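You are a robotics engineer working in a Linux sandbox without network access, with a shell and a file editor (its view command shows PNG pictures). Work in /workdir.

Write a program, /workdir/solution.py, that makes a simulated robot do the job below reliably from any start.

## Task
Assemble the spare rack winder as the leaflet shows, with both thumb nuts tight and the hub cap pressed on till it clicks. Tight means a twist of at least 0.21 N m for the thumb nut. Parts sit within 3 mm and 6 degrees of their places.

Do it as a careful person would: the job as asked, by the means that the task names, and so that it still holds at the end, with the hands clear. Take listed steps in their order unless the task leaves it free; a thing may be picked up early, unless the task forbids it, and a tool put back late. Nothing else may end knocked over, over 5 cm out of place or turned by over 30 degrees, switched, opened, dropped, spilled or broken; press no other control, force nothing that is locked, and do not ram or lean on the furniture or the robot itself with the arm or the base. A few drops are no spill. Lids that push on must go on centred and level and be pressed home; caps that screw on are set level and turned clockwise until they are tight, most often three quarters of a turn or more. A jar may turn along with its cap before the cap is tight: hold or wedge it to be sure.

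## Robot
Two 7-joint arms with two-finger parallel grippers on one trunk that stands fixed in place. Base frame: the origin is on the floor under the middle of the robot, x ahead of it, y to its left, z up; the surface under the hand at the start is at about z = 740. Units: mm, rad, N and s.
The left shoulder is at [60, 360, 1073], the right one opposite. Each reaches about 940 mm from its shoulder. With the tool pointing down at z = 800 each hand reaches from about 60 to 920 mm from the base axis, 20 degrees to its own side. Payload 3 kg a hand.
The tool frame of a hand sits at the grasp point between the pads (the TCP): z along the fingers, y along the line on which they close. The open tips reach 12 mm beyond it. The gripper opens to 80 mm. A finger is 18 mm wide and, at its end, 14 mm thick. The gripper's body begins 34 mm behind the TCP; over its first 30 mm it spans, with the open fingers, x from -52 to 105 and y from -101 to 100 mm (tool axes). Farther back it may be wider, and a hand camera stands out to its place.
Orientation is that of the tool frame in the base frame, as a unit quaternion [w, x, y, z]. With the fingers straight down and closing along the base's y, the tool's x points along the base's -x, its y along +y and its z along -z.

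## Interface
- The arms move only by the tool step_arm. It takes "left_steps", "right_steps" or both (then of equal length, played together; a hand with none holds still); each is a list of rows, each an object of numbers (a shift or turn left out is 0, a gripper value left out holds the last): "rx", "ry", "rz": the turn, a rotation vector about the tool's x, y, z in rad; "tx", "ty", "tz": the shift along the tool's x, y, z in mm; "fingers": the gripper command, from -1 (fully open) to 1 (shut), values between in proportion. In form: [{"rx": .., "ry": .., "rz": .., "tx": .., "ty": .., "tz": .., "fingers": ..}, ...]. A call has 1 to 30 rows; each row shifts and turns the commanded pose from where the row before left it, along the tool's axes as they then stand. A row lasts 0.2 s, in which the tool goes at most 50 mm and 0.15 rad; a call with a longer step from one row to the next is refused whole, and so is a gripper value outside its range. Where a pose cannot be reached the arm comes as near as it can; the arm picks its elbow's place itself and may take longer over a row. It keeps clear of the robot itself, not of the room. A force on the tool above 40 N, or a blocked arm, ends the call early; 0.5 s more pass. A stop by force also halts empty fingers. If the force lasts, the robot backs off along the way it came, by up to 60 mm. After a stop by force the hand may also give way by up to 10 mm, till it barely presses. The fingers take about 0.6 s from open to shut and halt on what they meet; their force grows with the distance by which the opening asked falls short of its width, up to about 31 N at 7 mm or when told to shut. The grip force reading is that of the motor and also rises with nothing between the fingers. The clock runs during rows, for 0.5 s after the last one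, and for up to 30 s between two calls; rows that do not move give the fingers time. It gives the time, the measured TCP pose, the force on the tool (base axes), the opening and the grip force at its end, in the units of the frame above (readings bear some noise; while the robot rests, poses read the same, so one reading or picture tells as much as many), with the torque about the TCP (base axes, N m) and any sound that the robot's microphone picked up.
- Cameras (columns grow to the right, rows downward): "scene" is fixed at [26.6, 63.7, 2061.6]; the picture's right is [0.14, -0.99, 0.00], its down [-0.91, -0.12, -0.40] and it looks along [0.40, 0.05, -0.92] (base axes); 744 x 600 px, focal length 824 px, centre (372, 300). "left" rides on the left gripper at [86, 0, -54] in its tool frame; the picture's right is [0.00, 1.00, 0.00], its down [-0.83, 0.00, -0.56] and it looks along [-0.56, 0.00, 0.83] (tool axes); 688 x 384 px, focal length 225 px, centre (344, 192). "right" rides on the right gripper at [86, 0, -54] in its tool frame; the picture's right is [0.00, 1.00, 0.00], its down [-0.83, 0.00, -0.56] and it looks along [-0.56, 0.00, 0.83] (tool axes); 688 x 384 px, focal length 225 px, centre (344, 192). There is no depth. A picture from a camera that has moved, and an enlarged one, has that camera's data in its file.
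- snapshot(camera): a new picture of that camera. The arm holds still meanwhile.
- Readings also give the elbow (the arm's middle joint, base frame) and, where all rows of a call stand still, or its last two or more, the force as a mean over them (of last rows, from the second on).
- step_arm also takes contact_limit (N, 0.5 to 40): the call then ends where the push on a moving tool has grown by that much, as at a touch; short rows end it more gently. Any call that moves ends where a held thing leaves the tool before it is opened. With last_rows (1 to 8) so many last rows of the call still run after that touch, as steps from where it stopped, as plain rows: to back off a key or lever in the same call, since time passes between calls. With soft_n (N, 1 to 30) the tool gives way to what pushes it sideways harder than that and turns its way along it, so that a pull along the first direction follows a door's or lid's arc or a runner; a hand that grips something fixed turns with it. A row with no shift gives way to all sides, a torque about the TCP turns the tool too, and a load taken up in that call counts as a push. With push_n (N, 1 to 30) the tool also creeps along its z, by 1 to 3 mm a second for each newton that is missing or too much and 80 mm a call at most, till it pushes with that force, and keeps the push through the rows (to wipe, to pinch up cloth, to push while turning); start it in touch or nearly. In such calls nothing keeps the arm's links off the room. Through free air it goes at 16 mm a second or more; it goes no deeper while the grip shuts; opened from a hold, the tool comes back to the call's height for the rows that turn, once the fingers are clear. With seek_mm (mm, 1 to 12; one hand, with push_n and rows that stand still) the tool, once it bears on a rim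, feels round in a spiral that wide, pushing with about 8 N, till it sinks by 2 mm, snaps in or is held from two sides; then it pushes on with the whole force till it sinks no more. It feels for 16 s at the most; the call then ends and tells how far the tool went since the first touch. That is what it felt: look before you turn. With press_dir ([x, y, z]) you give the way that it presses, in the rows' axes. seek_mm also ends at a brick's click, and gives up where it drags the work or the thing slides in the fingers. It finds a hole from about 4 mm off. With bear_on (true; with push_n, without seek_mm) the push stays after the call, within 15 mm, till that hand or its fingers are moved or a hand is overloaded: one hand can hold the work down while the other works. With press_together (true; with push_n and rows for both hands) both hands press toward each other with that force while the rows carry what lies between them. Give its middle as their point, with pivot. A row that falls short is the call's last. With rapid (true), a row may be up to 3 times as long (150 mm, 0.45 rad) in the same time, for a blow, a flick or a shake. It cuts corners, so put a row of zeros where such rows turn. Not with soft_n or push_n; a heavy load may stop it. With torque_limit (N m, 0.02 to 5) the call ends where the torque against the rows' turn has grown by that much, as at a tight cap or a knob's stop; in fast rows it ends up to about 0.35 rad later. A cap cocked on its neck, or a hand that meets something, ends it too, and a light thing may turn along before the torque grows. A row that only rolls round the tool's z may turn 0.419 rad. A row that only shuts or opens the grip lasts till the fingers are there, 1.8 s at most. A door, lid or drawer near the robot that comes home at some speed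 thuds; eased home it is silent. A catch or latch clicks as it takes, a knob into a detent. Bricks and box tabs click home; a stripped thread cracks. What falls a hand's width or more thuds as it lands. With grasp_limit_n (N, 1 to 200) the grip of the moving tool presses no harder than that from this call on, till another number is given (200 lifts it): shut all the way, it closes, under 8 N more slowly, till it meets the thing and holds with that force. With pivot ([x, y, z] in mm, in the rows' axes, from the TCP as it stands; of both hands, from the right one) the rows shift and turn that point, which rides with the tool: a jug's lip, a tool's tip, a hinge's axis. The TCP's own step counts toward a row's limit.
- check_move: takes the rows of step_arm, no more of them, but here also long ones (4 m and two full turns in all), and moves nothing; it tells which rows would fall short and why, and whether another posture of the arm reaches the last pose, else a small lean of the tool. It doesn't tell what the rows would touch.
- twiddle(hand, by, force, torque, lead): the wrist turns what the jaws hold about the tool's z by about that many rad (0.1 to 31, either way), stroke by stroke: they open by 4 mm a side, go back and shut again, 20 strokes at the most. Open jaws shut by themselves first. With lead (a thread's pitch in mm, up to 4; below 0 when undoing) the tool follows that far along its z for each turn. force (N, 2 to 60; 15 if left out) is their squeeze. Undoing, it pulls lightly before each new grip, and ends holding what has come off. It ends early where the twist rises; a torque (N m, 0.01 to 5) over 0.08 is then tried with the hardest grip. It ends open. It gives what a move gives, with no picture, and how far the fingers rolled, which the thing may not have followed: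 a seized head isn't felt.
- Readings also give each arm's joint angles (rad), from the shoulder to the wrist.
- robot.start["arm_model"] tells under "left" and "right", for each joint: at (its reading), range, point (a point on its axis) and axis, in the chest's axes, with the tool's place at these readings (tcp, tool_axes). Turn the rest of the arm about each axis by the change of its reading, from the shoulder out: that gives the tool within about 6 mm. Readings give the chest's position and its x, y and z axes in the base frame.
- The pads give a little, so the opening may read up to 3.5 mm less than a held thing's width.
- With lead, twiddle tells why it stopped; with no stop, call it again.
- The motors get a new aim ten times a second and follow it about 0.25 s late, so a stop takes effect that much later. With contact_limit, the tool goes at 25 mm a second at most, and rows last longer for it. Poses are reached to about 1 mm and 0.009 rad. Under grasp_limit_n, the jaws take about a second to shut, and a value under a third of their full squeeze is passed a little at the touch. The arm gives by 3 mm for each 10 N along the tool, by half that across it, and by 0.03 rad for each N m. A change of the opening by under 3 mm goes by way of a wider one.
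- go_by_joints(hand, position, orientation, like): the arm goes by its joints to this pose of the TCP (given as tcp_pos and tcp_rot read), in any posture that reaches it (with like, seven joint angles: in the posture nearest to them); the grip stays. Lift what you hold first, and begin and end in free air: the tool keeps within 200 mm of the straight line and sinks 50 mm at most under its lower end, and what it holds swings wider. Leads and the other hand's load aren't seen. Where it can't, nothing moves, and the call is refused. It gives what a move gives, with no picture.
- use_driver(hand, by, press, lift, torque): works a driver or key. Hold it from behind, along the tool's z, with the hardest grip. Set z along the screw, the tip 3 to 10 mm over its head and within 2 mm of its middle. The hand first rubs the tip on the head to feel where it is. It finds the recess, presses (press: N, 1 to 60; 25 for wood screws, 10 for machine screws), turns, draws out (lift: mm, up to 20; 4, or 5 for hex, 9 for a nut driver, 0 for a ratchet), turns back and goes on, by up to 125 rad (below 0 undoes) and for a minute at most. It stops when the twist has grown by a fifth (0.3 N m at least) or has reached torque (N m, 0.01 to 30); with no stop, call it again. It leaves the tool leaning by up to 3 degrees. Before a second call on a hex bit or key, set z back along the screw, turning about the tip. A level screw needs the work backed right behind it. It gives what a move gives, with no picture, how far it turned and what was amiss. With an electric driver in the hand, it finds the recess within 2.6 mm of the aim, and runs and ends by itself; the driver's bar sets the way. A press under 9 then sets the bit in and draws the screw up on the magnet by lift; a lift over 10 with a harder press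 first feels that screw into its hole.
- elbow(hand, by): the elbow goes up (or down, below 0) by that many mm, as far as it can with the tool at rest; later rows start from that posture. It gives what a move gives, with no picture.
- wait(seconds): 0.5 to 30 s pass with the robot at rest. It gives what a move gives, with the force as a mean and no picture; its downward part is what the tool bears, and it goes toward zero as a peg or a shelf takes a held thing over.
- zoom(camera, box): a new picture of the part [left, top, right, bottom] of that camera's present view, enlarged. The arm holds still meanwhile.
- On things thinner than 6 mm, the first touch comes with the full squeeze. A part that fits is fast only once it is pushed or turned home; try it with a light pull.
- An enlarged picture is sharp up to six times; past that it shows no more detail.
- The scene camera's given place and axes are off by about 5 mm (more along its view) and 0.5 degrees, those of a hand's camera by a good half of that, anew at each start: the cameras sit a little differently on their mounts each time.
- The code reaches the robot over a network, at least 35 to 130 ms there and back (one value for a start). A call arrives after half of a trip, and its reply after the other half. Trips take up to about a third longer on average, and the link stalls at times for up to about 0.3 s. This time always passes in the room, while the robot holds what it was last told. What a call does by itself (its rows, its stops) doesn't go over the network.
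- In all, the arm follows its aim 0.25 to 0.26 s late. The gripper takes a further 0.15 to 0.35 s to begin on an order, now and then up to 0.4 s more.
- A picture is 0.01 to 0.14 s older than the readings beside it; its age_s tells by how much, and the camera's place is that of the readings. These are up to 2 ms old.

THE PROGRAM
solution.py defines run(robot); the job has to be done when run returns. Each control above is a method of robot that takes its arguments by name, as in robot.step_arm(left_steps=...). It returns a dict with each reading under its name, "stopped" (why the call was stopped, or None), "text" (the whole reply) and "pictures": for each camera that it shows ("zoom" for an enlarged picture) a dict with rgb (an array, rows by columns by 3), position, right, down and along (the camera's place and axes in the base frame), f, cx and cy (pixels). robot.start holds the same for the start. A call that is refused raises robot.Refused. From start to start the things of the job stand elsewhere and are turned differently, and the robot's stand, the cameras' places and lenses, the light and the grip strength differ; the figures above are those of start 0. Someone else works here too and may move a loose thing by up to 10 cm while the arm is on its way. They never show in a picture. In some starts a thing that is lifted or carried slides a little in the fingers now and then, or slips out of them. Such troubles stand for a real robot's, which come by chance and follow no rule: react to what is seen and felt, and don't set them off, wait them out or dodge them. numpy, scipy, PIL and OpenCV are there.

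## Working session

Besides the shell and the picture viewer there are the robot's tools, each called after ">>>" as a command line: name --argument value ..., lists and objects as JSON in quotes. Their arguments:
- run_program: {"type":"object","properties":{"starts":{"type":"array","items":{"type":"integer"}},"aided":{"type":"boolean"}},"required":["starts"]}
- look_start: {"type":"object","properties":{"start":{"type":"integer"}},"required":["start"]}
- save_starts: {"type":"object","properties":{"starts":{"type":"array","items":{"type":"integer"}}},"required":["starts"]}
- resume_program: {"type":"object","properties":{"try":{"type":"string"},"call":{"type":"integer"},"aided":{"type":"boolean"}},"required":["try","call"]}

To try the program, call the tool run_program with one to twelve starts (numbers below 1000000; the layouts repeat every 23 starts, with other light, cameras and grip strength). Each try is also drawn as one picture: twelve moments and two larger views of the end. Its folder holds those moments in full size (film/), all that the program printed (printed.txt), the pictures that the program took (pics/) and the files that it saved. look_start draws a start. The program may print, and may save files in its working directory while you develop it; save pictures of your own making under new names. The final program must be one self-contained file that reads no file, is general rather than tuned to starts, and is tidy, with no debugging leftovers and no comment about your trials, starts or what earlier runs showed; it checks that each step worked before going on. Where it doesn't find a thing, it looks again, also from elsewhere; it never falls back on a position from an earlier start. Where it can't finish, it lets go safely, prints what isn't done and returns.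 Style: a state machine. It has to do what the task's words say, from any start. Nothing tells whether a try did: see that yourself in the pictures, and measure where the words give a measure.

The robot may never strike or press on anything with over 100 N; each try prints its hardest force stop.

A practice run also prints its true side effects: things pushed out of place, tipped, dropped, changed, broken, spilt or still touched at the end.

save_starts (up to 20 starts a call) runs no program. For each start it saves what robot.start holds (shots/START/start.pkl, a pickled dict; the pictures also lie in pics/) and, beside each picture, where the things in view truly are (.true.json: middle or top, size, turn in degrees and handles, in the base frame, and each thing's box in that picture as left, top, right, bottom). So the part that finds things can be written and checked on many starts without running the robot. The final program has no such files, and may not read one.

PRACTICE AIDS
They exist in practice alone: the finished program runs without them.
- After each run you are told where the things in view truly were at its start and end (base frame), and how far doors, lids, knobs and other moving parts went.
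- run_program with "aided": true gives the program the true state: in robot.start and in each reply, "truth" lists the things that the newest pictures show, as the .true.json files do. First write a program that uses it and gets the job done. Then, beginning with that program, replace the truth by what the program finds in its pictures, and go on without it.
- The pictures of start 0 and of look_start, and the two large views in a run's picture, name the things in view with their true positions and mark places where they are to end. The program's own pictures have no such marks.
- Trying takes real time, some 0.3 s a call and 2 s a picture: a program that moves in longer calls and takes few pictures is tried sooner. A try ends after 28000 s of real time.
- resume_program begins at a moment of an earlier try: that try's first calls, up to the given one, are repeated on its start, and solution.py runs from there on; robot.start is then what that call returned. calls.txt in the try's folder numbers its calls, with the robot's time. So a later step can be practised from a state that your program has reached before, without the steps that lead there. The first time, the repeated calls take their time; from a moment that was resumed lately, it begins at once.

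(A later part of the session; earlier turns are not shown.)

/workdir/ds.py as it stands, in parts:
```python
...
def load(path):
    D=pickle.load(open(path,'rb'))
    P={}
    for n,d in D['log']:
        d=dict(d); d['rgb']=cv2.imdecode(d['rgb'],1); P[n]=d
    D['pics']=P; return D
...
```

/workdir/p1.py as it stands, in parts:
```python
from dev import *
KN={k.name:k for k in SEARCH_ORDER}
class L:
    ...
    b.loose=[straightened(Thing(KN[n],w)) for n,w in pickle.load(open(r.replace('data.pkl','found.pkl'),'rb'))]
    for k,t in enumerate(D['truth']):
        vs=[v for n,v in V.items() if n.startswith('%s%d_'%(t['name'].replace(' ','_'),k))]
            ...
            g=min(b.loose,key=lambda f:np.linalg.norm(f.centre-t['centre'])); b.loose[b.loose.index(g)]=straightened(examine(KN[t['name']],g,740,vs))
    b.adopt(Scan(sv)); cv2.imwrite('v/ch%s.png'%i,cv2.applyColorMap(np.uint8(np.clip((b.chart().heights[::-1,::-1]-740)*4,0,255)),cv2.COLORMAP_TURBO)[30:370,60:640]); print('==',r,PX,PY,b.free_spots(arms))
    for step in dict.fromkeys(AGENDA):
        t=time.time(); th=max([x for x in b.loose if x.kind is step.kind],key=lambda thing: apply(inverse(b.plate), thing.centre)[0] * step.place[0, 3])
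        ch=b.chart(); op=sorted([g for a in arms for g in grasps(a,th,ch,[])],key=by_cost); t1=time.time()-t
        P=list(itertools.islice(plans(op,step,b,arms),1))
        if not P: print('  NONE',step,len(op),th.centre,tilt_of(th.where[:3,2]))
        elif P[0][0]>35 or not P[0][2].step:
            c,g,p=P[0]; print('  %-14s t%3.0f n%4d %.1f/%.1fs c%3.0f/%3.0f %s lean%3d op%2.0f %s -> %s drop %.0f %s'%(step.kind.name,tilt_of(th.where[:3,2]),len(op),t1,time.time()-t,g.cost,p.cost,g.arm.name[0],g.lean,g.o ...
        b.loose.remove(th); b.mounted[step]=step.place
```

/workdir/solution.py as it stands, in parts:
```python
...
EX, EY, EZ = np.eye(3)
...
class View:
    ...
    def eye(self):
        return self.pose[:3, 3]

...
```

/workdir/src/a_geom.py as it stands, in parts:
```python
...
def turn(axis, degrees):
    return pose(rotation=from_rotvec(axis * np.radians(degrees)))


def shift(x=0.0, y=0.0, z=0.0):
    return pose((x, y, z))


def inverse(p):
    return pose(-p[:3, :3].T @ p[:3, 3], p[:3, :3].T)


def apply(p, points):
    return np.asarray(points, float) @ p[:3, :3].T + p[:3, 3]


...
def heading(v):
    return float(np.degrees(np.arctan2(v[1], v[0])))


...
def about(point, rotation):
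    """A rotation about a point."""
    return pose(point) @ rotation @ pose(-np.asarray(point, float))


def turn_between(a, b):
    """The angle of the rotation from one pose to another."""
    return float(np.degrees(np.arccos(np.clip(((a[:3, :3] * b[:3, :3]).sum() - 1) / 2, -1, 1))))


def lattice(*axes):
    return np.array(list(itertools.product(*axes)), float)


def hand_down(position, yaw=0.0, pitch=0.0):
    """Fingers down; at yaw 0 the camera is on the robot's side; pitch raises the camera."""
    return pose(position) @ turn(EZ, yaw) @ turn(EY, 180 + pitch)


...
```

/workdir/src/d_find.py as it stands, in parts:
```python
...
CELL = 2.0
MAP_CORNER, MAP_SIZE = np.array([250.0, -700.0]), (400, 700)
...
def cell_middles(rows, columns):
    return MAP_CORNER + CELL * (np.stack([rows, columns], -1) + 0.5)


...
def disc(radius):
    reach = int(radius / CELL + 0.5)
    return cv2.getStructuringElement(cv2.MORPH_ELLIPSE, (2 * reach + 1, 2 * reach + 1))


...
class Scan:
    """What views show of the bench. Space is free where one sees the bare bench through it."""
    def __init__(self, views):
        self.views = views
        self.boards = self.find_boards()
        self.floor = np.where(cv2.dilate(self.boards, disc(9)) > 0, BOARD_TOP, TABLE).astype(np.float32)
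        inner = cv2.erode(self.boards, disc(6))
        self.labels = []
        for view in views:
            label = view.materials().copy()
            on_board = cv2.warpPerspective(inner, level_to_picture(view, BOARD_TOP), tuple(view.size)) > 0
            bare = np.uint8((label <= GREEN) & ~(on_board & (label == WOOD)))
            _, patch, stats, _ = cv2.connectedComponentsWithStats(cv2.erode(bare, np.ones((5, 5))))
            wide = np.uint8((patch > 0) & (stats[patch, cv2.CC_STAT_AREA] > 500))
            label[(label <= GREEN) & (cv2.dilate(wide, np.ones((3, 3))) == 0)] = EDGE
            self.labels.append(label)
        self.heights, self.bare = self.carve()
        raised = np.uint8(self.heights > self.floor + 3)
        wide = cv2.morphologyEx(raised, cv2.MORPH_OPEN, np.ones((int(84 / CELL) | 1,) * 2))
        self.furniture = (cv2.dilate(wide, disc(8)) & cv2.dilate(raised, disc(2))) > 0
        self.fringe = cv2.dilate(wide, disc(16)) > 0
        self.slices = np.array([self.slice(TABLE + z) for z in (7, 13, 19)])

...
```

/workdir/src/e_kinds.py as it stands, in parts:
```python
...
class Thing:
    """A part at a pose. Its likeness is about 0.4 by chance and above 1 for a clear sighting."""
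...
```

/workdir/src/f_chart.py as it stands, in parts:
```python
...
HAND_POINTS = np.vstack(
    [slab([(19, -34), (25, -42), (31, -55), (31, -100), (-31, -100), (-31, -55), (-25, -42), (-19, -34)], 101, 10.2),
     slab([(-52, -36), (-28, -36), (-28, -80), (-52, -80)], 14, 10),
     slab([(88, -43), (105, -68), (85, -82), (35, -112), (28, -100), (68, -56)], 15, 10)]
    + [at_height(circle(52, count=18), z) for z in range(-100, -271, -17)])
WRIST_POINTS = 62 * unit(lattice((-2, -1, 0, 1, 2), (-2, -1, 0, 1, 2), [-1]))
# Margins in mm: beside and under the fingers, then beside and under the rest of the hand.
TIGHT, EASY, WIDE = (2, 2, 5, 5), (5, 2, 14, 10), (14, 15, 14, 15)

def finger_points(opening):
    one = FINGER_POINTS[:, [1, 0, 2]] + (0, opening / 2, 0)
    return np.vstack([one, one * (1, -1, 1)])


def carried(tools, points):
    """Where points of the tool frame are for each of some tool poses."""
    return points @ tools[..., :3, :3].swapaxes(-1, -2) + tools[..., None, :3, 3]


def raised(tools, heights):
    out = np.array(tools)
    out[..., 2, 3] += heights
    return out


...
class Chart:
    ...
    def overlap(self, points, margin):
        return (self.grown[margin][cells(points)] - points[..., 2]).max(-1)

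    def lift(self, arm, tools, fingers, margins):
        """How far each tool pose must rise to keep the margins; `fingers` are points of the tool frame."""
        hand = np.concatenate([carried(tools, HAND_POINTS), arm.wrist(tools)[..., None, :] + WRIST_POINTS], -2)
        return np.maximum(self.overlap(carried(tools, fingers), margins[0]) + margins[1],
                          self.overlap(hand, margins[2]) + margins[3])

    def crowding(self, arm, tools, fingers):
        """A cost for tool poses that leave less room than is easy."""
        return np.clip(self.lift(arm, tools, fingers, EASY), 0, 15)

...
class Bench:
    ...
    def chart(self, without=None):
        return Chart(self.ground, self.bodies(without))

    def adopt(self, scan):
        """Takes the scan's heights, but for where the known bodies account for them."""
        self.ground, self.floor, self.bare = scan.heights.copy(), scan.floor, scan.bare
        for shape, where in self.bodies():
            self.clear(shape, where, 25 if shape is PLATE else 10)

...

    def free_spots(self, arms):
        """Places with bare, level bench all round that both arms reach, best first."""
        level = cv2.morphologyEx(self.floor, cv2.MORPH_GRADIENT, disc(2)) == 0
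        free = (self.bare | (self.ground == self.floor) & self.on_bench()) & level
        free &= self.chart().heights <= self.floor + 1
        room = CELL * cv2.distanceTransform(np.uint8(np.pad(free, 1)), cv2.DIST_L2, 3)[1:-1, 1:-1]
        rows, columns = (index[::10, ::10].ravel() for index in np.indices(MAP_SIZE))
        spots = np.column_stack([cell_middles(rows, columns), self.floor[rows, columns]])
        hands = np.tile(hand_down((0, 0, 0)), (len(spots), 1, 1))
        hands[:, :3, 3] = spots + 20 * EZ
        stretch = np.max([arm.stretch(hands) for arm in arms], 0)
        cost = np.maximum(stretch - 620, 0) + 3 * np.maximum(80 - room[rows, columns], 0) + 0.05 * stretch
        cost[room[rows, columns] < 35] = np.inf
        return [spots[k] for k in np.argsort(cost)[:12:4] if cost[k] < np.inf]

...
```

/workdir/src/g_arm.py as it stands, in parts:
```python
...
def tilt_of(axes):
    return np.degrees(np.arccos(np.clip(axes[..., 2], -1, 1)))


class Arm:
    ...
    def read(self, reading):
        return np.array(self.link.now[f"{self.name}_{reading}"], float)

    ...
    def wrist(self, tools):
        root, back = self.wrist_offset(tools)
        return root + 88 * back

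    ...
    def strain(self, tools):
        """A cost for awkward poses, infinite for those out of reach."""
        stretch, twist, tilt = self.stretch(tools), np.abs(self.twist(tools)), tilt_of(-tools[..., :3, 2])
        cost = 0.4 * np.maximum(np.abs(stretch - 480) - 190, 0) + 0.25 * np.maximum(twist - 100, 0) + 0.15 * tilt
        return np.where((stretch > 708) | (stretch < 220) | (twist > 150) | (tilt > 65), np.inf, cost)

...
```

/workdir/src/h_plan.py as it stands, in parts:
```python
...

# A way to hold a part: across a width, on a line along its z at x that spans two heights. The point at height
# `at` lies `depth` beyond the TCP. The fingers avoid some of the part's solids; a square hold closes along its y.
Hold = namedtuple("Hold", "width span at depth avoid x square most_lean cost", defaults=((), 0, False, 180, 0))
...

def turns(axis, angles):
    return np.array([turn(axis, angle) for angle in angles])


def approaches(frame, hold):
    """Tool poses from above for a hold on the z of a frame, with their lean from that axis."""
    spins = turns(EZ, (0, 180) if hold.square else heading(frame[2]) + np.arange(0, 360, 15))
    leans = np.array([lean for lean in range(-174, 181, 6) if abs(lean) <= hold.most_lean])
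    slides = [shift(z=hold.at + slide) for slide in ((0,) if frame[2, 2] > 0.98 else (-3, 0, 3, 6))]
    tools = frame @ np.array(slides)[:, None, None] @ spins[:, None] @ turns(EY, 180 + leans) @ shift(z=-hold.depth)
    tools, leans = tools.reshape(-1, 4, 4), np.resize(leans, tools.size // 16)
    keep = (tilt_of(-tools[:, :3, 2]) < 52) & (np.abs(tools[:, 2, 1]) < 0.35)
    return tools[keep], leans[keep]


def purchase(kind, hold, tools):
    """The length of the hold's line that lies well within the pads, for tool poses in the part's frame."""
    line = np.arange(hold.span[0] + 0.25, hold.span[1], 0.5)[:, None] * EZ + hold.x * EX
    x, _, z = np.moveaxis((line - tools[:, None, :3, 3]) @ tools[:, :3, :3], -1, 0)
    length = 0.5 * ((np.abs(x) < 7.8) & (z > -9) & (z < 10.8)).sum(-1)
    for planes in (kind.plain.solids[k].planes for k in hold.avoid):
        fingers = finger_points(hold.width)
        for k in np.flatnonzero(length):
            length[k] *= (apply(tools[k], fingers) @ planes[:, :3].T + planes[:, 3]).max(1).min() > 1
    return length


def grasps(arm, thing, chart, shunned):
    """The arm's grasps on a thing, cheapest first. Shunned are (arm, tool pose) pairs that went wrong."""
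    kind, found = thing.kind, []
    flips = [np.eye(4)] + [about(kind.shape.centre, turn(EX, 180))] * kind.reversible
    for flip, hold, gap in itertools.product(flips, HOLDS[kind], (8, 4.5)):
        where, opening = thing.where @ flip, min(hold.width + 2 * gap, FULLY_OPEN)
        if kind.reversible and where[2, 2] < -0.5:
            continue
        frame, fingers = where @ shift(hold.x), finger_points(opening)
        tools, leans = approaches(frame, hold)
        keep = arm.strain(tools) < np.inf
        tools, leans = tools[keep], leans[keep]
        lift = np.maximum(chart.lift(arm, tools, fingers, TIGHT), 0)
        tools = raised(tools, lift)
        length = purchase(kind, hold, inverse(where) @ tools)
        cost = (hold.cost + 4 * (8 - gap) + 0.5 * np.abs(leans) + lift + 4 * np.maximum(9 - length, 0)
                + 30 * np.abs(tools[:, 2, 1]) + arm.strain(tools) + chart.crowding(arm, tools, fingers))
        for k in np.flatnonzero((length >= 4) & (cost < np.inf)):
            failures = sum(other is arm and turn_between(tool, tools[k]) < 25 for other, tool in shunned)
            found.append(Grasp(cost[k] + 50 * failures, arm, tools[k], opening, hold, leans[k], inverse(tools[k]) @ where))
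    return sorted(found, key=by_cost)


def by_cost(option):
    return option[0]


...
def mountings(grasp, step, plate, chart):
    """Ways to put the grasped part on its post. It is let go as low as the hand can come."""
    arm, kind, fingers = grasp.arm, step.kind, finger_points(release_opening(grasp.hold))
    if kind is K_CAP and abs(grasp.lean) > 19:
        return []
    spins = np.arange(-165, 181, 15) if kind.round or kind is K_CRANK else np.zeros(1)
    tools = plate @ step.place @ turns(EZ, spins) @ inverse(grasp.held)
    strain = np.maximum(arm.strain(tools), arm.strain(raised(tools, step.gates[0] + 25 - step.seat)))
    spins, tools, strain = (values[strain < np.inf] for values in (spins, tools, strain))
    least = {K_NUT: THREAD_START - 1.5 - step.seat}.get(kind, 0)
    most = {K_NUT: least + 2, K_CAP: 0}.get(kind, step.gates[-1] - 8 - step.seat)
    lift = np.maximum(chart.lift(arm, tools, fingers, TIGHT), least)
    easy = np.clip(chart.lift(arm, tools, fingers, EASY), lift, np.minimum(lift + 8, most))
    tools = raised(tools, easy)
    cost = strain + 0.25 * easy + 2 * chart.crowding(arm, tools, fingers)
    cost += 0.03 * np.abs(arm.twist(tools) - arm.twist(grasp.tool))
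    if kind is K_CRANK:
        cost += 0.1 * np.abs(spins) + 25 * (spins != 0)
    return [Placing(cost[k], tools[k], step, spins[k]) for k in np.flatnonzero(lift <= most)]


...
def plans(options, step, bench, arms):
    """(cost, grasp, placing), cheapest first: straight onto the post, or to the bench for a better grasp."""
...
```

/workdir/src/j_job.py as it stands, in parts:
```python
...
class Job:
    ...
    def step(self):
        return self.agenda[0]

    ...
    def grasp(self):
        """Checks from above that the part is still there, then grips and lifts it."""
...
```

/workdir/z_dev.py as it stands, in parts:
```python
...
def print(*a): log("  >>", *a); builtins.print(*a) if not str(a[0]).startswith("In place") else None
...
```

View /workdir/v/m.png

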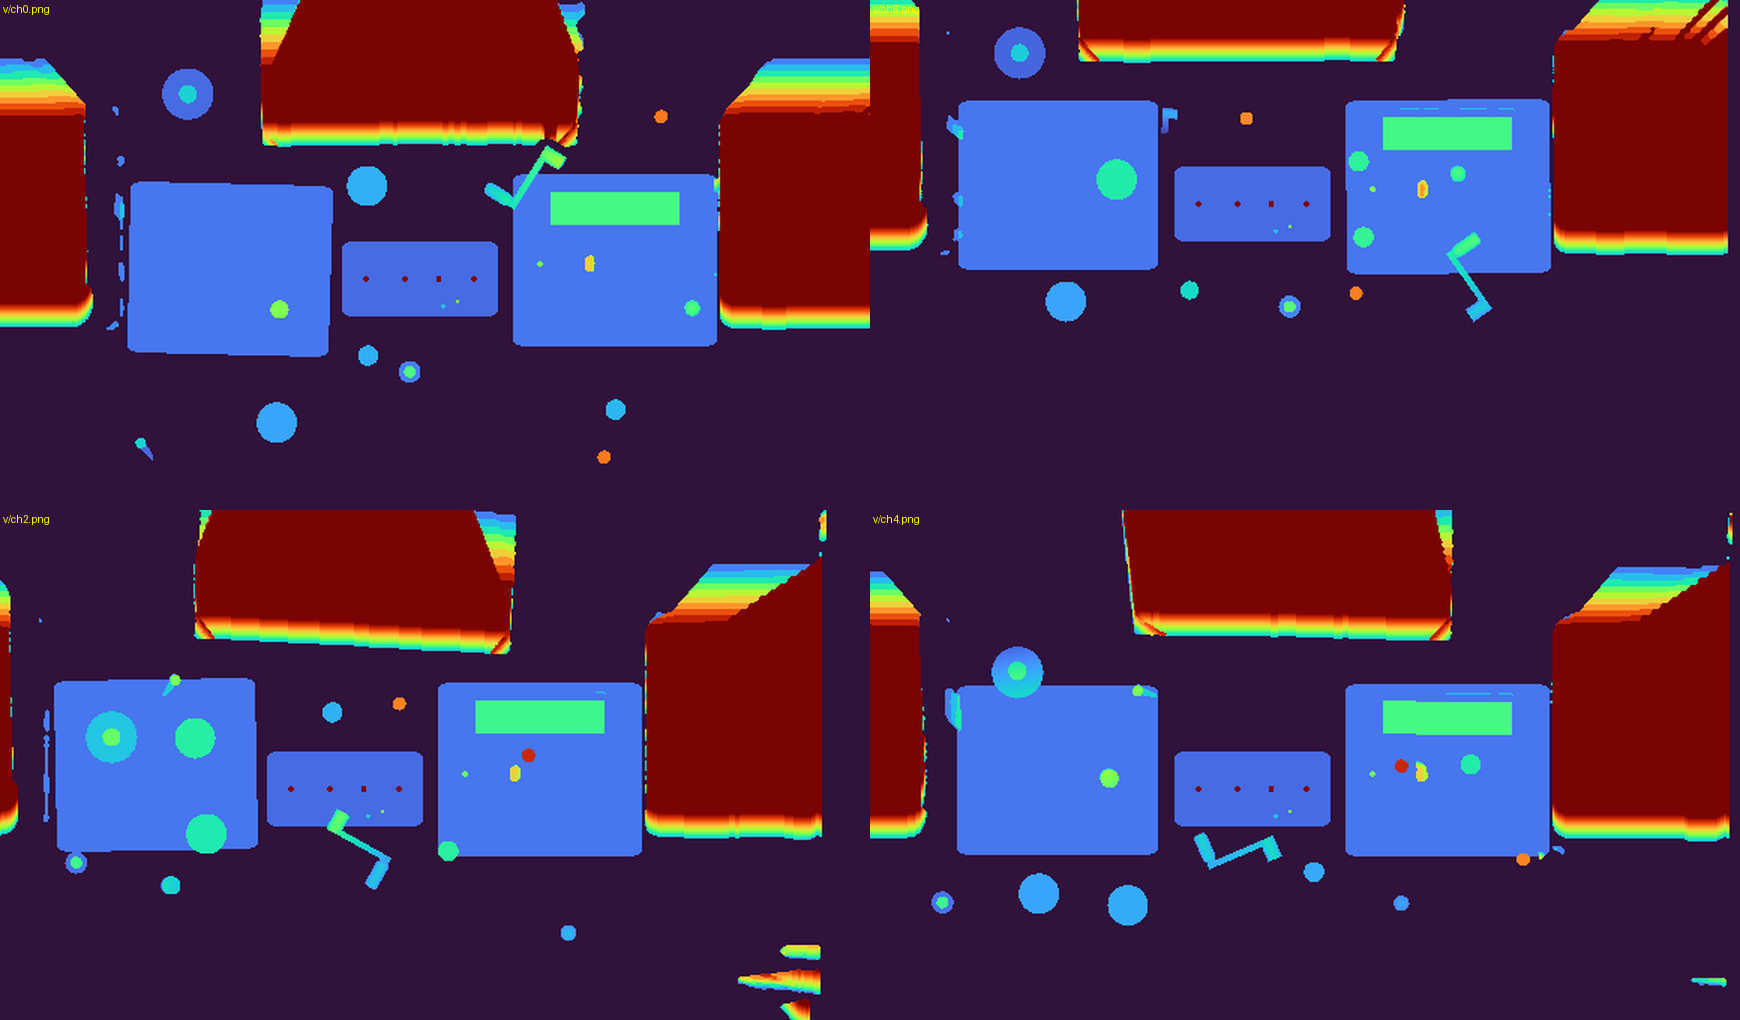

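```bash
cd /workdir && python - <<'E'
p='/workdir/src/h_plan.py'; s=open(p).read()
a=s.index("# A way to hold a part"); b=s.index("def turns(")
s=s[:a]+'''class Hold:
    """A way to hold a part: across a width, on a stretch (span) of the z axis of a frame on the part.

    The point `at` on that line lies `depth` beyond the TCP. The fingers must stay off the solids to `avoid`.
    A square hold closes along the frame's y, any other from all round.
    """

    def __init__(self, width, span, at, depth, avoid=(), frame=np.eye(4), square=False, most_lean=180, cost=0):
        self.width, self.span, self.at, self.depth, self.avoid = width, span, at, depth, avoid
        self.frame, self.square, self.most_lean, self.cost = frame, square, most_lean, cost
        self.point = apply(frame, at * EZ)


HOLDS = {
    K_RATCHET: [Hold(15.8, (10, 26), 19, 5, avoid=[0]), Hold(30, (0, 10), 6, 8, cost=40)],
    K_PAWL: [Hold(13.9, (0, 20), 14, 8, avoid=[1]),
             Hold(19.8, (-3, 20), 2, 8, frame=shift(z=10) @ turn(EY, 90) @ turn(EZ, 90), square=True, cost=60)],
    K_DRUM: [Hold(54, (0, 14), 7, 7)],
    K_LARGE: [Hold(24, (8, 19), 14.5, 7.5, avoid=[0]), Hold(70, (0, 8), 5, 9, cost=50)],
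    K_SMALL: [Hold(24.5, (0, 20), 12, 6)],
    K_SLEEVE: [Hold(17.8, (0, 47), 38, 5)],
    K_COVER: [Hold(44, (0, 8), 4, 6, frame=shift(x), square=True, most_lean=31, cost=abs(x) / 5) for x in (0, -10, 10)],
    K_NUT: [Hold(27, (5, 15), 10.5, 7)],
    K_CRANK: [Hold(20, (0, 30), 24, 7, square=True, most_lean=19),
              Hold(18, (36, 68), 52, 4, avoid=[1], frame=shift(80), cost=25),
              Hold(20, (0, 30), 12, 4, avoid=[1], cost=35),
              Hold(8, (20, 66), 43, 7, avoid=[0, 2], frame=shift(z=26) @ turn(EY, 90) @ turn(EZ, 90), square=True, cost=20)],
    K_CAP: [Hold(20.8, (0, 13), 7.5, 8)],
}
RELEASE_GAP = 5

# `held` is the part's pose in the tool frame.
Grasp = namedtuple("Grasp", "cost arm tool opening hold lean held")
# Where the tool lets go, and the step that this serves, or None on the bench.
Placing = namedtuple("Placing", "cost tool step spin")


'''+s[b:]
a=s.index("def approaches("); b=s.index("def by_cost(")
s=s[:a]+'''def approaches(frame, hold):
    """Tool poses from above for a hold on the z of a frame, with their leans from that axis and their slides."""
    spins = (0, 180) if hold.square else heading(frame[2]) + np.arange(0, 360, 15)
    leans = [lean for lean in range(-174, 181, 6) if abs(lean) <= hold.most_lean]
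    slides = (0, 2) if frame[2, 2] > 0.98 else (-9, -4, 0, 2, 4, 6, 8, 10)
    tools = (frame @ np.array([shift(z=hold.at + slide) for slide in slides])[:, None, None] @ turns(EZ, spins)[:, None]
             @ turns(EY, 180 + np.array(leans)) @ shift(z=-hold.depth)).reshape(-1, 4, 4)
    keep = (tilt_of(-tools[:, :3, 2]) < 52) & (np.abs(tools[:, 2, 1]) < 0.3)
    slides, _, leans = lattice(slides, spins, leans)[keep].T
    return tools[keep], leans, slides


def purchase(hold, tools):
    """The length of the hold's line that lies well within the pads, for tool poses in the hold's frame."""
    line = np.arange(hold.span[0] + 0.25, hold.span[1], 0.5)[:, None] * EZ
    x, _, z = np.moveaxis((line - tools[:, None, :3, 3]) @ tools[:, :3, :3], -1, 0)
    return 0.5 * ((np.abs(x) < 7.8) & (z > -9) & (z < 10.8)).sum(-1)


def fouls(kind, where, hold, tool, opening):
    """Whether the fingers would meet another portion of the part, coming down or closing."""
    coming = [apply(raised(tool, height), finger_points(opening)) for height in (0, 7, 14)]
    points = apply(inverse(where), np.vstack(coming + [apply(tool, finger_points(hold.width))]))
    solids = [kind.plain.solids[k] for k in hold.avoid]
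    return any((points @ solid.planes[:, :3].T + solid.planes[:, 3]).max(1).min() < 1.2 for solid in solids)


def grasps(arms, thing, chart, around, shunned=()):
    """The grasps on a thing, cheapest first; `around` is the chart without it.

    Shunned are (arm, tool pose) pairs that went wrong.
    """
    kind, found = thing.kind, []
    flips = [np.eye(4)] + [about(kind.shape.centre, turn(EX, 180))] * kind.reversible
    for arm, flip, hold, gap in itertools.product(arms, flips, HOLDS[kind], (8, 4.5)):
        where, opening = thing.where @ flip, min(hold.width + 2 * gap, FULLY_OPEN)
        if kind.reversible and where[2, 2] < -0.5:
            continue
        frame, fingers = where @ hold.frame, finger_points(opening)
        tools, leans, slides = approaches(frame, hold)
        keep = arm.strain(tools) < np.inf
        tools, leans, slides = tools[keep], leans[keep], slides[keep]
        lift = np.maximum(np.maximum(around.under_fingers(tools, fingers, TIGHT), chart.under_hand(arm, tools, TIGHT)), 0)
        tools = raised(tools, lift)
        length = purchase(hold, inverse(frame) @ tools)
        cost = (hold.cost + 4 * (8 - gap) + 0.5 * np.abs(leans) * (not hold.square or frame[2, 2] > 0.5)
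                + 0.7 * np.abs(slides) + lift + 4 * np.maximum(9 - length, 0) + 50 * np.abs(tools[:, 2, 1])
                + arm.strain(tools) + around.crowding(arm, tools, fingers))
        for k in np.flatnonzero((length >= 4) & (cost < np.inf)):
            if not (hold.avoid and fouls(kind, where, hold, tools[k], opening)):
                failures = sum(other is arm and turn_between(tool, tools[k]) < 25 for other, tool in shunned)
                found.append(Grasp(cost[k] + 50 * failures, arm, tools[k], opening, hold, leans[k], inverse(tools[k]) @ where))
    return sorted(found, key=by_cost)


'''+s[b:]
s=s.replace('''        lift = np.maximum(chart.lift(arm, tools, fingers, TIGHT), 0)
        tools = raised(tools, lift)
        cost = unrest + 5 * lift''','''        blocked = chart.overlap(carried(tools @ grasp.held, kind.shape.sample), 14) > 1
        lift = np.maximum(chart.lift(arm, tools, fingers, TIGHT), 0) + 100 * blocked
        tools = raised(tools, lift)
        cost = unrest + 5 * lift''')
s=s.replace('''    if kind is K_CAP and abs(grasp.lean) > 19:
        return []
''','''    if kind is K_CAP and abs(grasp.lean) > 19:
        return []
''')
open(p,'w').write(s)

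p='/workdir/src/f_chart.py'; s=open(p).read()
a=s.index("    def lift("); b=s.index("    def crowding(")
s=s[:a]+'''    def under_fingers(self, tools, fingers, margins):
        return self.overlap(carried(tools, fingers), margins[0]) + margins[1]

    def under_hand(self, arm, tools, margins):
        hand = np.concatenate([carried(tools, HAND_POINTS), arm.wrist(tools)[..., None, :] + WRIST_POINTS], -2)
        return self.overlap(hand, margins[2]) + margins[3]

    def lift(self, arm, tools, fingers, margins):
        """How far each tool pose must rise to keep the margins; `fingers` are points of the tool frame."""
        return np.maximum(self.under_fingers(tools, fingers, margins), self.under_hand(arm, tools, margins))

'''+s[b:]
a=s.index("    def free_spots(")
s=s[:a]+'''    def free_spots(self, arms):
        """Places that both arms reach, with level bench all round and far from its edge, best first."""
        top = ndimage.binary_fill_holes(self.bare)
        level = cv2.morphologyEx(self.floor, cv2.MORPH_GRADIENT, disc(2)) == 0
        free = top & level & (self.chart().heights <= self.floor + 1)
        rows, columns = (index[::10, ::10].ravel() for index in np.indices(MAP_SIZE))
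        room, inland = (CELL * ndimage.distance_transform_edt(np.pad(mask, 1))[rows + 1, columns + 1] for mask in (free, top))
        spots = np.column_stack([cell_middles(rows, columns), self.floor[rows, columns]])
        hands = np.array([hand_down(spot + 20 * EZ) for spot in spots])
        stretch = np.max([arm.stretch(hands) for arm in arms], 0)
        cost = np.maximum(stretch - 620, 0) + 3 * np.maximum(75 - room, 0) + np.maximum(150 - inland, 0) + 0.05 * stretch
        cost[room < 35] = np.inf
        return [spots[k] for k in np.argsort(cost)[:12:4] if cost[k] < np.inf]
'''
s=s.replace("TIGHT, EASY, WIDE = (2, 2, 5, 5)","TIGHT, EASY, WIDE = (2, 1.5, 5, 4)")
open(p,'w').write(s)
p='/workdir/src/d_find.py'; s=open(p).read()
s=s.replace("cv2.dilate(self.boards, disc(9))","cv2.dilate(self.boards, disc(6))")
open(p,'w').write(s)
p='/workdir/p1.py'; s=open(p).read()
s=s.replace("op=sorted([g for a in arms for g in grasps(a,th,ch,[])],key=by_cost)","op=grasps(arms,th,ch,b.chart(th))")
s=s.replace("P=list(itertools.islice(plans(op,step,b,arms),1))","P=list(itertools.islice(plans(op,step,b,arms),1)) if op else []")
s=s.replace("t=time.time(); th=max(","if not [x for x in b.loose if x.kind is step.kind]: print('  absent',step); b.mounted[step]=step.place; continue\n        t=time.time(); th=max(")
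s=s.replace("lean%3d op%2.0f","h%d lean%3d op%2.0f").replace("g.arm.name[0],g.lean","g.arm.name[0],HOLDS[step.kind].index(g.hold),g.lean").replace("P[0][0]>35","P[0][0]>50")
s=s.replace("    for k,t in enumerate(D['truth']):","    f2=r.replace('data.pkl','found2.pkl')\n    if os.path.exists(f2): b.loose=[Thing(KN[n],w) for n,w in pickle.load(open(f2,'rb'))]\n    for k,t in enumerate(D['truth'] if not os.path.exists(f2) else []):")
s=s.replace("    b.adopt(Scan(sv));","    pickle.dump([(f.kind.name,f.where) for f in b.loose],open(f2,'wb'))\n    b.adopt(Scan(sv));").replace("from dev import *","from dev import *\nimport os").replace("b.free_spots(arms))","b.free_spots(arms)[0])")
open(p,'w').write(s)
E
export OMP_NUM_THREADS=1; (python p1.py 0 1 2 3 4 5 > /tmp/a.txt 2>&1 &) ; python p1.py 6 7 8 9 10 11 > /tmp/b.txt 2>&1; while pgrep -f p1.py >/dev/null; do sleep 2; done; cat /tmp/a.txt /tmp/b.txt | cut -c1-190
```

```text
== /workdir/runs/007_start24/data.pkl 618.0 20.0 [451. -59. 740.]
  crank handle   t 99 n 127 0.9/2.3s c 50/ 90 r h3 lean-72 op24 [ 739. -118.  767.] tilt22 tw78 st628 -> [439.  -9. 777.] tilt0 tw92 st437 drop -53 TABLE 90
== /workdir/runs/007_start25/data.pkl 618.0 -30.0 [451.   1. 740.]
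  spacer sleeve  t  0 n  12 0.5/0.6s c 46/  9 r h0 lean-42 op34 [ 723. -398.  795.] tilt42 tw-137 st577 -> [ 615. -104.  794.] tilt42 tw-31 st441 drop 0 
  crank handle   t 92 n1580 3.8/11.3s c 66/ 46 r h1 lean-54 op34 [ 564. -305.  765.] tilt38 tw-121 st453 -> [ 596. -133.  858.] tilt54 tw96 st643 drop -0 
== /workdir/runs/007_start26/data.pkl 618.0 120.0 [451. -59. 740.]
  pawl           t  6 n 288 0.8/1.0s c 35/ 38 l h0 lean-24 op30 [761. 343. 772.] tilt30 tw105 st572 -> [585.  71. 782.] tilt24 tw51 st451 drop 11 
  crank handle   t 91 n 508 2.2/2.5s c 71/ 10 l h1 lean-48 op34 [500.  79. 756.] tilt43 tw-130 st380 -> [675.  40. 858.] tilt48 tw-73 st673 drop -0 
== /workdir/runs/007_start27/data.pkl 618.0 -30.0 [ 431. -159.  740.]
  crank handle   t 90 n 108 1.5/1.6s c 97/ 25 l h2 lean-60 op36 [736. -53. 760.] tilt30 tw-80 st660 -> [625. -49. 829.] tilt60 tw-72 st693 drop 21 
  hub cap        t147 n 547 0.6/3.8s c 86/ 94 r h0 lean-108 op37 [ 495. -407.  761.] tilt40 tw9 st408 -> [467.  -6. 758.] tilt18 tw-23 st416 drop -83 TABLE 90
== /workdir/runs/007_start28/data.pkl 618.0 70.0 [451.  81. 740.]
  crank handle   t 89 n 396 2.3/7.4s c 88/ 91 r h2 lean-96 op36 [532.  43. 755.] tilt7 tw-63 st520 -> [447. -47. 755.] tilt6 tw-54 st404 drop -53 TABLE 90
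== /workdir/runs/007_start29/data.pkl 668.0 120.0 [491. -19. 740.]
  crank handle   t 89 n1506 3.3/3.8s c 76/ 16 l h2 lean-48 op36 [422. 145. 756.] tilt41 tw30 st498 -> [674. 100. 820.] tilt48 tw-82 st676 drop 11 
== /workdir/runs/007_start30/data.pkl 718.0 70.0 [ 551. -139.  740.]
  NONE pawl on the pin 0 [828.12 181.06 745.56] 89.2151044050694
  large gear     t  0 n   4 0.2/0.3s c 74/ 13 l h0 lean 42 op40 [914. 380. 764.] tilt42 tw-137 st678 -> [713.  91. 801.] tilt42 tw-124 st527 drop 0 
  crank handle   t 88 n 790 2.7/8.3s c 69/ 48 r h1 lean-60 op34 [ 663. -215.  765.] tilt28 tw-105 st587 -> [661. -13. 853.] tilt60 tw64 st654 drop -0 
== /workdir/runs/007_start34/data.pkl 618.0 120.0 [451.  21. 740.]
  absent small gear on the shaft
  crank handle   t 89 n 797 2.3/2.5s c 62/ 23 l h1 lean 54 op34 [ 537. -248.  765.] tilt35 tw27 st608 -> [675.  38. 858.] tilt54 tw101 st700 drop -0 
== /workdir/runs/007_start35/data.pkl 718.0 120.0 [551.   1. 740.]
  pawl           t  0 n  32 0.3/1.5s c 35/  5 l h0 lean 24 op30 [840.  48. 761.] tilt24 tw-147 st690 -> [558.  -0. 761.] tilt24 tw-94 st484 drop -8 TABLE 0
  large gear     t 10 n  26 0.4/0.6s c 73/  7 l h0 lean-42 op40 [881. 452. 770.] tilt36 tw85 st680 -> [713. 141. 800.] tilt42 tw56 st510 drop 0 
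  cover plate    t  0 n  16 0.1/0.2s c 49/ 23 r h2 lean-12 op60 [ 812. -151.  771.] tilt12 tw32 st688 -> [718. 109. 822.] tilt12 tw12 st697 drop 13 
== /workdir/runs/007_start42/data.pkl 618.0 70.0 [ 451. -219.  740.]
  cover plate    t  0 n   8 0.1/0.7s c 33/ 14 r h2 lean-18 op60 [ 713. -201.  767.] tilt18 tw37 st580 -> [457. -89. 760.] tilt12 tw46 st404 drop -46 TABLE 6
  hub cap        t 82 n 290 0.8/5.6s c 43/ 17 l h0 lean-36 op37 [ 516. -168.  756.] tilt46 tw-72 st567 -> [455.   3. 758.] tilt30 tw-73 st501 drop -92 TABLE 6
== /workdir/runs/007_start44/data.pkl 718.0 20.0 [551.  21. 740.]
  pawl           t  6 n  48 0.3/1.3s c 18/  3 l h0 lean 12 op30 [818.  60. 763.] tilt18 tw-122 st678 -> [545.  30. 762.] tilt12 tw-98 st477 drop -8 TABLE 0
  crank handle   t 89 n  20 0.5/1.1s c105/ 93 r h2 lean-108 op36 [ 851. -115.  765.] tilt19 tw-26 st691 -> [571. -23. 765.] tilt18 tw-15 st486 drop -43 TABLE 90
== /workdir/runs/007_start45/data.pkl 618.0 70.0 [451. -79. 740.]
  pawl           t 89 n  84 0.6/2.4s c 68/ 50 l h0 lean 72 op30 [783. 318. 756.] tilt17 tw-113 st703 -> [445. -69. 766.] tilt54 tw-71 st450 drop -6 TABLE 18
  crank handle   t 90 n 209 1.4/3.9s c 88/ 92 r h2 lean 96 op36 [ 540. -270.  763.] tilt6 tw43 st412 -> [408. -19. 755.] tilt6 tw58 st407 drop -53 TABLE 90
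```

```bash
cd /workdir && wc -l src/*.py && cat src/a_geom.py src/b_parts.py
```

```text
  211 src/a_geom.py
   54 src/b_parts.py
  240 src/c_view.py
  109 src/d_find.py
  187 src/e_kinds.py
  130 src/f_chart.py
  254 src/g_arm.py
  198 src/h_plan.py
   66 src/i_pose.py
  574 src/j_job.py
 2023 total
"""Assembles the spare rack winder.

The hand cameras are calibrated on the wall plate and the bench is surveyed. Then a state machine (class Job)
takes the leaflet's steps in order: look closely, plan a grasp, pick, put on, and check by sight.
"""
import itertools
import re
from collections import namedtuple
from enum import Enum

import cv2
import numpy as np
from scipy import ndimage
from scipy.spatial import ConvexHull
from scipy.spatial.transform import Rotation

# --------------------------------------------------------------------------
# Poses (4 x 4 matrices, mm; angles in degrees unless a rotation vector)
# --------------------------------------------------------------------------

EX, EY, EZ = np.eye(3)


def unit(v):
    return v / np.maximum(np.linalg.norm(v, axis=-1, keepdims=True), 1e-9)


def pose(position=(0, 0, 0), rotation=None):
    out = np.eye(4)
    out[:3, 3] = position
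    if rotation is not None:
        out[:3, :3] = rotation
    return out


def from_rotvec(v):
    return cv2.Rodrigues(np.array(v, float))[0]


def to_rotvec(rotation):
    return Rotation.from_matrix(rotation[:3, :3]).as_rotvec()


def turn(axis, degrees):
    return pose(rotation=from_rotvec(axis * np.radians(degrees)))


def shift(x=0.0, y=0.0, z=0.0):
    return pose((x, y, z))


def inverse(p):
    return pose(-p[:3, :3].T @ p[:3, 3], p[:3, :3].T)


def apply(p, points):
    return np.asarray(points, float) @ p[:3, :3].T + p[:3, 3]


def angle_between(a, b):
    return float(np.degrees(np.arccos(np.clip(unit(a) @ unit(b), -1, 1))))


def heading(v):
    return float(np.degrees(np.arctan2(v[1], v[0])))


def wrap(degrees, period=360.0):
    return (degrees + period / 2) % period - period / 2


def swing(a, b):
    """The smallest rotation that takes direction a to direction b."""
    axis = np.cross(a, b)
    if np.linalg.norm(axis) < 1e-9:
        axis = np.cross(a, EX if abs(a[0]) < 0.9 else EY)
    return turn(unit(axis), angle_between(a, b))


def about(point, rotation):
    """A rotation about a point."""
    return pose(point) @ rotation @ pose(-np.asarray(point, float))


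def turn_between(a, b):
    """The angle of the rotation from one pose to another."""
    return float(np.degrees(np.arccos(np.clip(((a[:3, :3] * b[:3, :3]).sum() - 1) / 2, -1, 1))))


def lattice(*axes):
    return np.array(list(itertools.product(*axes)), float)


def hand_down(position, yaw=0.0, pitch=0.0):
    """Fingers down; at yaw 0 the camera is on the robot's side; pitch raises the camera."""
    return pose(position) @ turn(EZ, yaw) @ turn(EY, 180 + pitch)


# --------------------------------------------------------------------------
# Shapes
# --------------------------------------------------------------------------

def polar(radii, degrees, centre=(0, 0)):
    a = np.radians(degrees)
    return np.stack([radii * np.cos(a), radii * np.sin(a)], 1) + centre


def circle(radius, centre=(0, 0), count=36):
    return polar(radius, np.arange(count) * 360 / count, centre)


def toothed(count, profile):
    """An outline that repeats the profile's (share of the pitch, radius) corners."""
    share, radius = np.array(profile, float).T
    return polar(np.tile(radius, count), ((np.arange(count)[:, None] + share) * 360 / count).ravel())


def oblong(x0, x1, y0, y1, radius=0.0):
    corners = [(x1 - radius, y1 - radius), (x0 + radius, y1 - radius),
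               (x0 + radius, y0 + radius), (x1 - radius, y0 + radius)]
    if not radius:
        return np.array(corners, float)
    return np.vstack([polar(radius, 90 * k + np.linspace(0, 90, 7), c) for k, c in enumerate(corners)])


def at_height(outline, z):
    return np.column_stack([outline, np.full(len(outline), float(z))])


class Solid:
    """A body lofted through (outline, height) rings; `core` is a convex outline inside it."""

    def __init__(self, *rings, core=None):
        self.rings = np.array([at_height(outline, z) for outline, z in rings])
        self.corners = self.rings.reshape(-1, 3)
        inner = self.corners if core is None else np.vstack([at_height(core, rings[k][1]) for k in (0, -1)])
        self.planes = np.unique(ConvexHull(inner).equations.round(4), axis=0)

    def edges(self):
        """Each edge as start, end and the normals of the two faces that meet in it."""
        lo, ahead = self.rings, np.roll(self.rings, -1, 1)
        sides = unit(np.cross(ahead[:-1] - lo[:-1], lo[1:] - lo[:-1]))
        lid = np.broadcast_to(EZ, sides[:1].shape)
        faces = np.concatenate([-lid, sides, lid])
        around = (lo, ahead, faces[:-1], faces[1:])
        upward = (lo[:-1], lo[1:], np.roll(sides, 1, 1), sides)
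        return [np.vstack([a.reshape(-1, 3), b.reshape(-1, 3)]) for a, b in zip(around, upward)]


def prism(outline, z0, z1, core=None):
    return Solid((outline, z0), (outline, z1), core=core)


def lathe(*profile, centre=(0, 0)):
    return Solid(*[(circle(radius, centre), z) for radius, z in profile])


def rod(radius, z0, z1, centre=(0, 0)):
    return lathe((radius, z0), (radius, z1), centre=centre)


class Shape:
    """Solids, and outlines drawn on their level faces as (outline, height, +1 on top or -1 below)."""

    def __init__(self, solids, marks=(), spacing=1.2):
        self.solids = solids
        self.corners = np.vstack([s.corners for s in solids])
        self.centre = (self.corners.min(0) + self.corners.max(0)) / 2
        self.radius = np.linalg.norm(self.corners - self.centre, axis=1).max()
        edges = [s.edges() for s in solids]
        for outline, z, side in marks:
            ring = at_height(outline, z)
            normal = np.broadcast_to(side * EZ, ring.shape)
            edges.append([ring, np.roll(ring, -1, 0), normal, normal])
        start, end, n1, n2 = (np.vstack(column) for column in zip(*edges))
        length = np.linalg.norm(end - start, axis=1)
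        count = np.maximum(1, np.round(length / spacing)).astype(int)
        edge = np.repeat(np.arange(len(start)), count)
        along = np.concatenate([(np.arange(n) + 0.5) / n for n in count])
        bend = (n1 * n2).sum(1)
        points = start[edge] + along[:, None] * (end - start)[edge]
        keep = np.ones(len(points), bool)
        for s in solids:
            keep &= (points @ s.planes[:, :3].T + s.planes[:, 3]).max(1) > -0.1
        edge, self.points = edge[keep], points[keep]
        self.tangents = unit(end - start)[edge]
        self.n1, self.n2 = n1[edge], n2[edge]
        self.sharp = ((bend < 0.8) | (np.abs(n1[:, 2]) + np.abs(n2[:, 2]) == 2))[edge]
        self.weights = (length / count / spacing)[edge]
        self.sample = self.points[::len(self.points) // 150 + 1]

    def hides(self, points, eye):
        """Which of the points (own axes) lie behind this shape as seen from the eye."""
        hidden = np.zeros(len(points), bool)
        for s in self.solids:
            outside = points @ s.planes[:, :3].T + (s.planes[:, 3] + 0.15)
            rate = (eye - points) @ s.planes[:, :3].T
            t = -outside / np.where(np.abs(rate) < 1e-9, 1e-9, rate)
            enter = np.where(rate < 0, t, 0).max(1)
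            leave = np.where(rate >= 0, t, 1).min(1)
            hidden |= np.maximum(enter, 0) < leave
        return hidden

    def visible(self, eye, most=2000):
        """Indices of the edge points that show from the eye (own axes), thinned to a number."""
        sight = eye - self.points
        f1, f2 = (np.einsum("ij,ij->i", n, sight) > 0 for n in (self.n1, self.n2))
        index = np.flatnonzero((f1 != f2) | (self.sharp & f1))
        if len(index) > most:
            index = index[np.argsort(index * 0.618034 % 1)[:most]]
        return index[~self.hides(self.points[index], eye)]
# --------------------------------------------------------------------------
# The winder. Each part has its origin under its bore, with z up the bore.
# --------------------------------------------------------------------------

TABLE = 740.0
PLATE_TOP = 8.0
# Posts on the wall plate: x, y, radius, height of the tip.
POSTS = {"left stud": (-72, 0, 3.9, 76.5), "axle": (-20, 0, 3.9, 65.2), "shaft": (25, 0, 3.9, 104),
         "right stud": (72, 0, 3.9, 76.5), "pin": (50, -30, 2.6, 29), "stop": (31, -36.4, 3, 16.5)}


def box(x0, x1, y0, y1, z0, z1):
    return prism(oblong(x0, x1, y0, y1), z0, z1)


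def bore(radius, height, x=0.0):
    return [(circle(radius, (x, 0), 24), 0, -1), (circle(radius, (x, 0), 24), height, 1)]


def wheel(teeth, profile, height):
    return prism(toothed(teeth, profile), 0, height, core=circle(min(r for _, r in profile)))


PLATE = Shape(
    [prism(oblong(-104.7, 104.7, -49.9, 49.9, 12), 1.5, PLATE_TOP)]
    + [lathe((r, PLATE_TOP), (r, top - 1), (r - 1, top), centre=(x, y)) for x, y, r, top in POSTS.values()],
    [(circle(2.5, (92 * a, 37 * b), 18), PLATE_TOP, 1) for a in (-1, 1) for b in (-1, 1)]
    + [(oblong(-75.2, -15, -47, -34.7), PLATE_TOP, 1)], spacing=2)
RATCHET = Shape([wheel(12, [(0, 16), (0.06, 12.6)], 10), rod(7.9, 10, 26)], bore(4.4, 26), spacing=0.8)
PAWL = Shape([rod(6.95, 0, 19.8), prism([(4, -4.7), (27.7, -1.3), (24.1, 3), (4, 5.2)], 0.5, 8.8)],
             bore(3.3, 19.8), spacing=0.8)
DRUM = Shape([rod(27, 0.3, 1.8), rod(26.2, 1.8, 12), rod(27, 12, 13.7)], bore(4.4, 13.7))
LARGE_GEAR = Shape([wheel(46, [(-0.27, 32.3), (-0.09, 35.3), (0.09, 35.3), (0.27, 32.3)], 8), rod(12, 8, 18.6)],
                   bore(4.3, 18.6), spacing=1.5)
SMALL_GEAR = Shape([wheel(14, [(-0.32, 9.9), (-0.11, 12.8), (0.11, 12.8), (0.32, 9.9)], 20)], bore(4.4, 20))
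SLEEVE = Shape([rod(8.9, 0, 47.3)], bore(4.5, 47.3))
COVER = Shape([box(-86, 86, -22, 22, 0, 7.9)],
              [ring for x in (-72, -20, 25, 72) for ring in bore(4.9, 7.9, x)]
              + [(np.array([(-55, 2.4 * s), (-35, 2.4 * s), (-45, 14.3 * s)]), 7.9, 1) for s in (1, -1)])
NUT = Shape([rod(8, 0, 5), rod(13.55, 5, 15)], bore(4.2, 15), spacing=0.8)
CRANK = Shape([rod(10, 0, 30), prism([(6.5, -7.5), (85.7, -5.8), (85.7, 5.8), (6.5, 7.5)], 22, 30),
               lathe((5.4, 30), (9, 35.7), (9, 67.2), (6.7, 70), centre=(80, 0))], bore(4.4, 30))
CAP = Shape([lathe((10.4, 0), (10.4, 12.8), (6.3, 15), (1, 16))], bore(4.4, 16)[:1], spacing=0.8)

# One finger, from the face of its pad outward along y.
FINGER = Shape([box(-9.5, 9.5, -0.5, 15, -10, 12.5), box(-11, 11, 11, 27, -40, -21),
                Solid((oblong(-11, 11, 15, 27), -27), (oblong(-9.5, 9.5, 8, 15), -10))], spacing=50)


PALM = Shape([Solid((oblong(-30, 30, -102, 102), -66), (oblong(-19, 19, -102, 102), -34))], spacing=50)


def hand_parts(tool, opening):
    return [(PALM, tool)] + [(FINGER, tool @ turn(EZ, a) @ shift(0, opening / 2, 0)) for a in (0, 180)]
```

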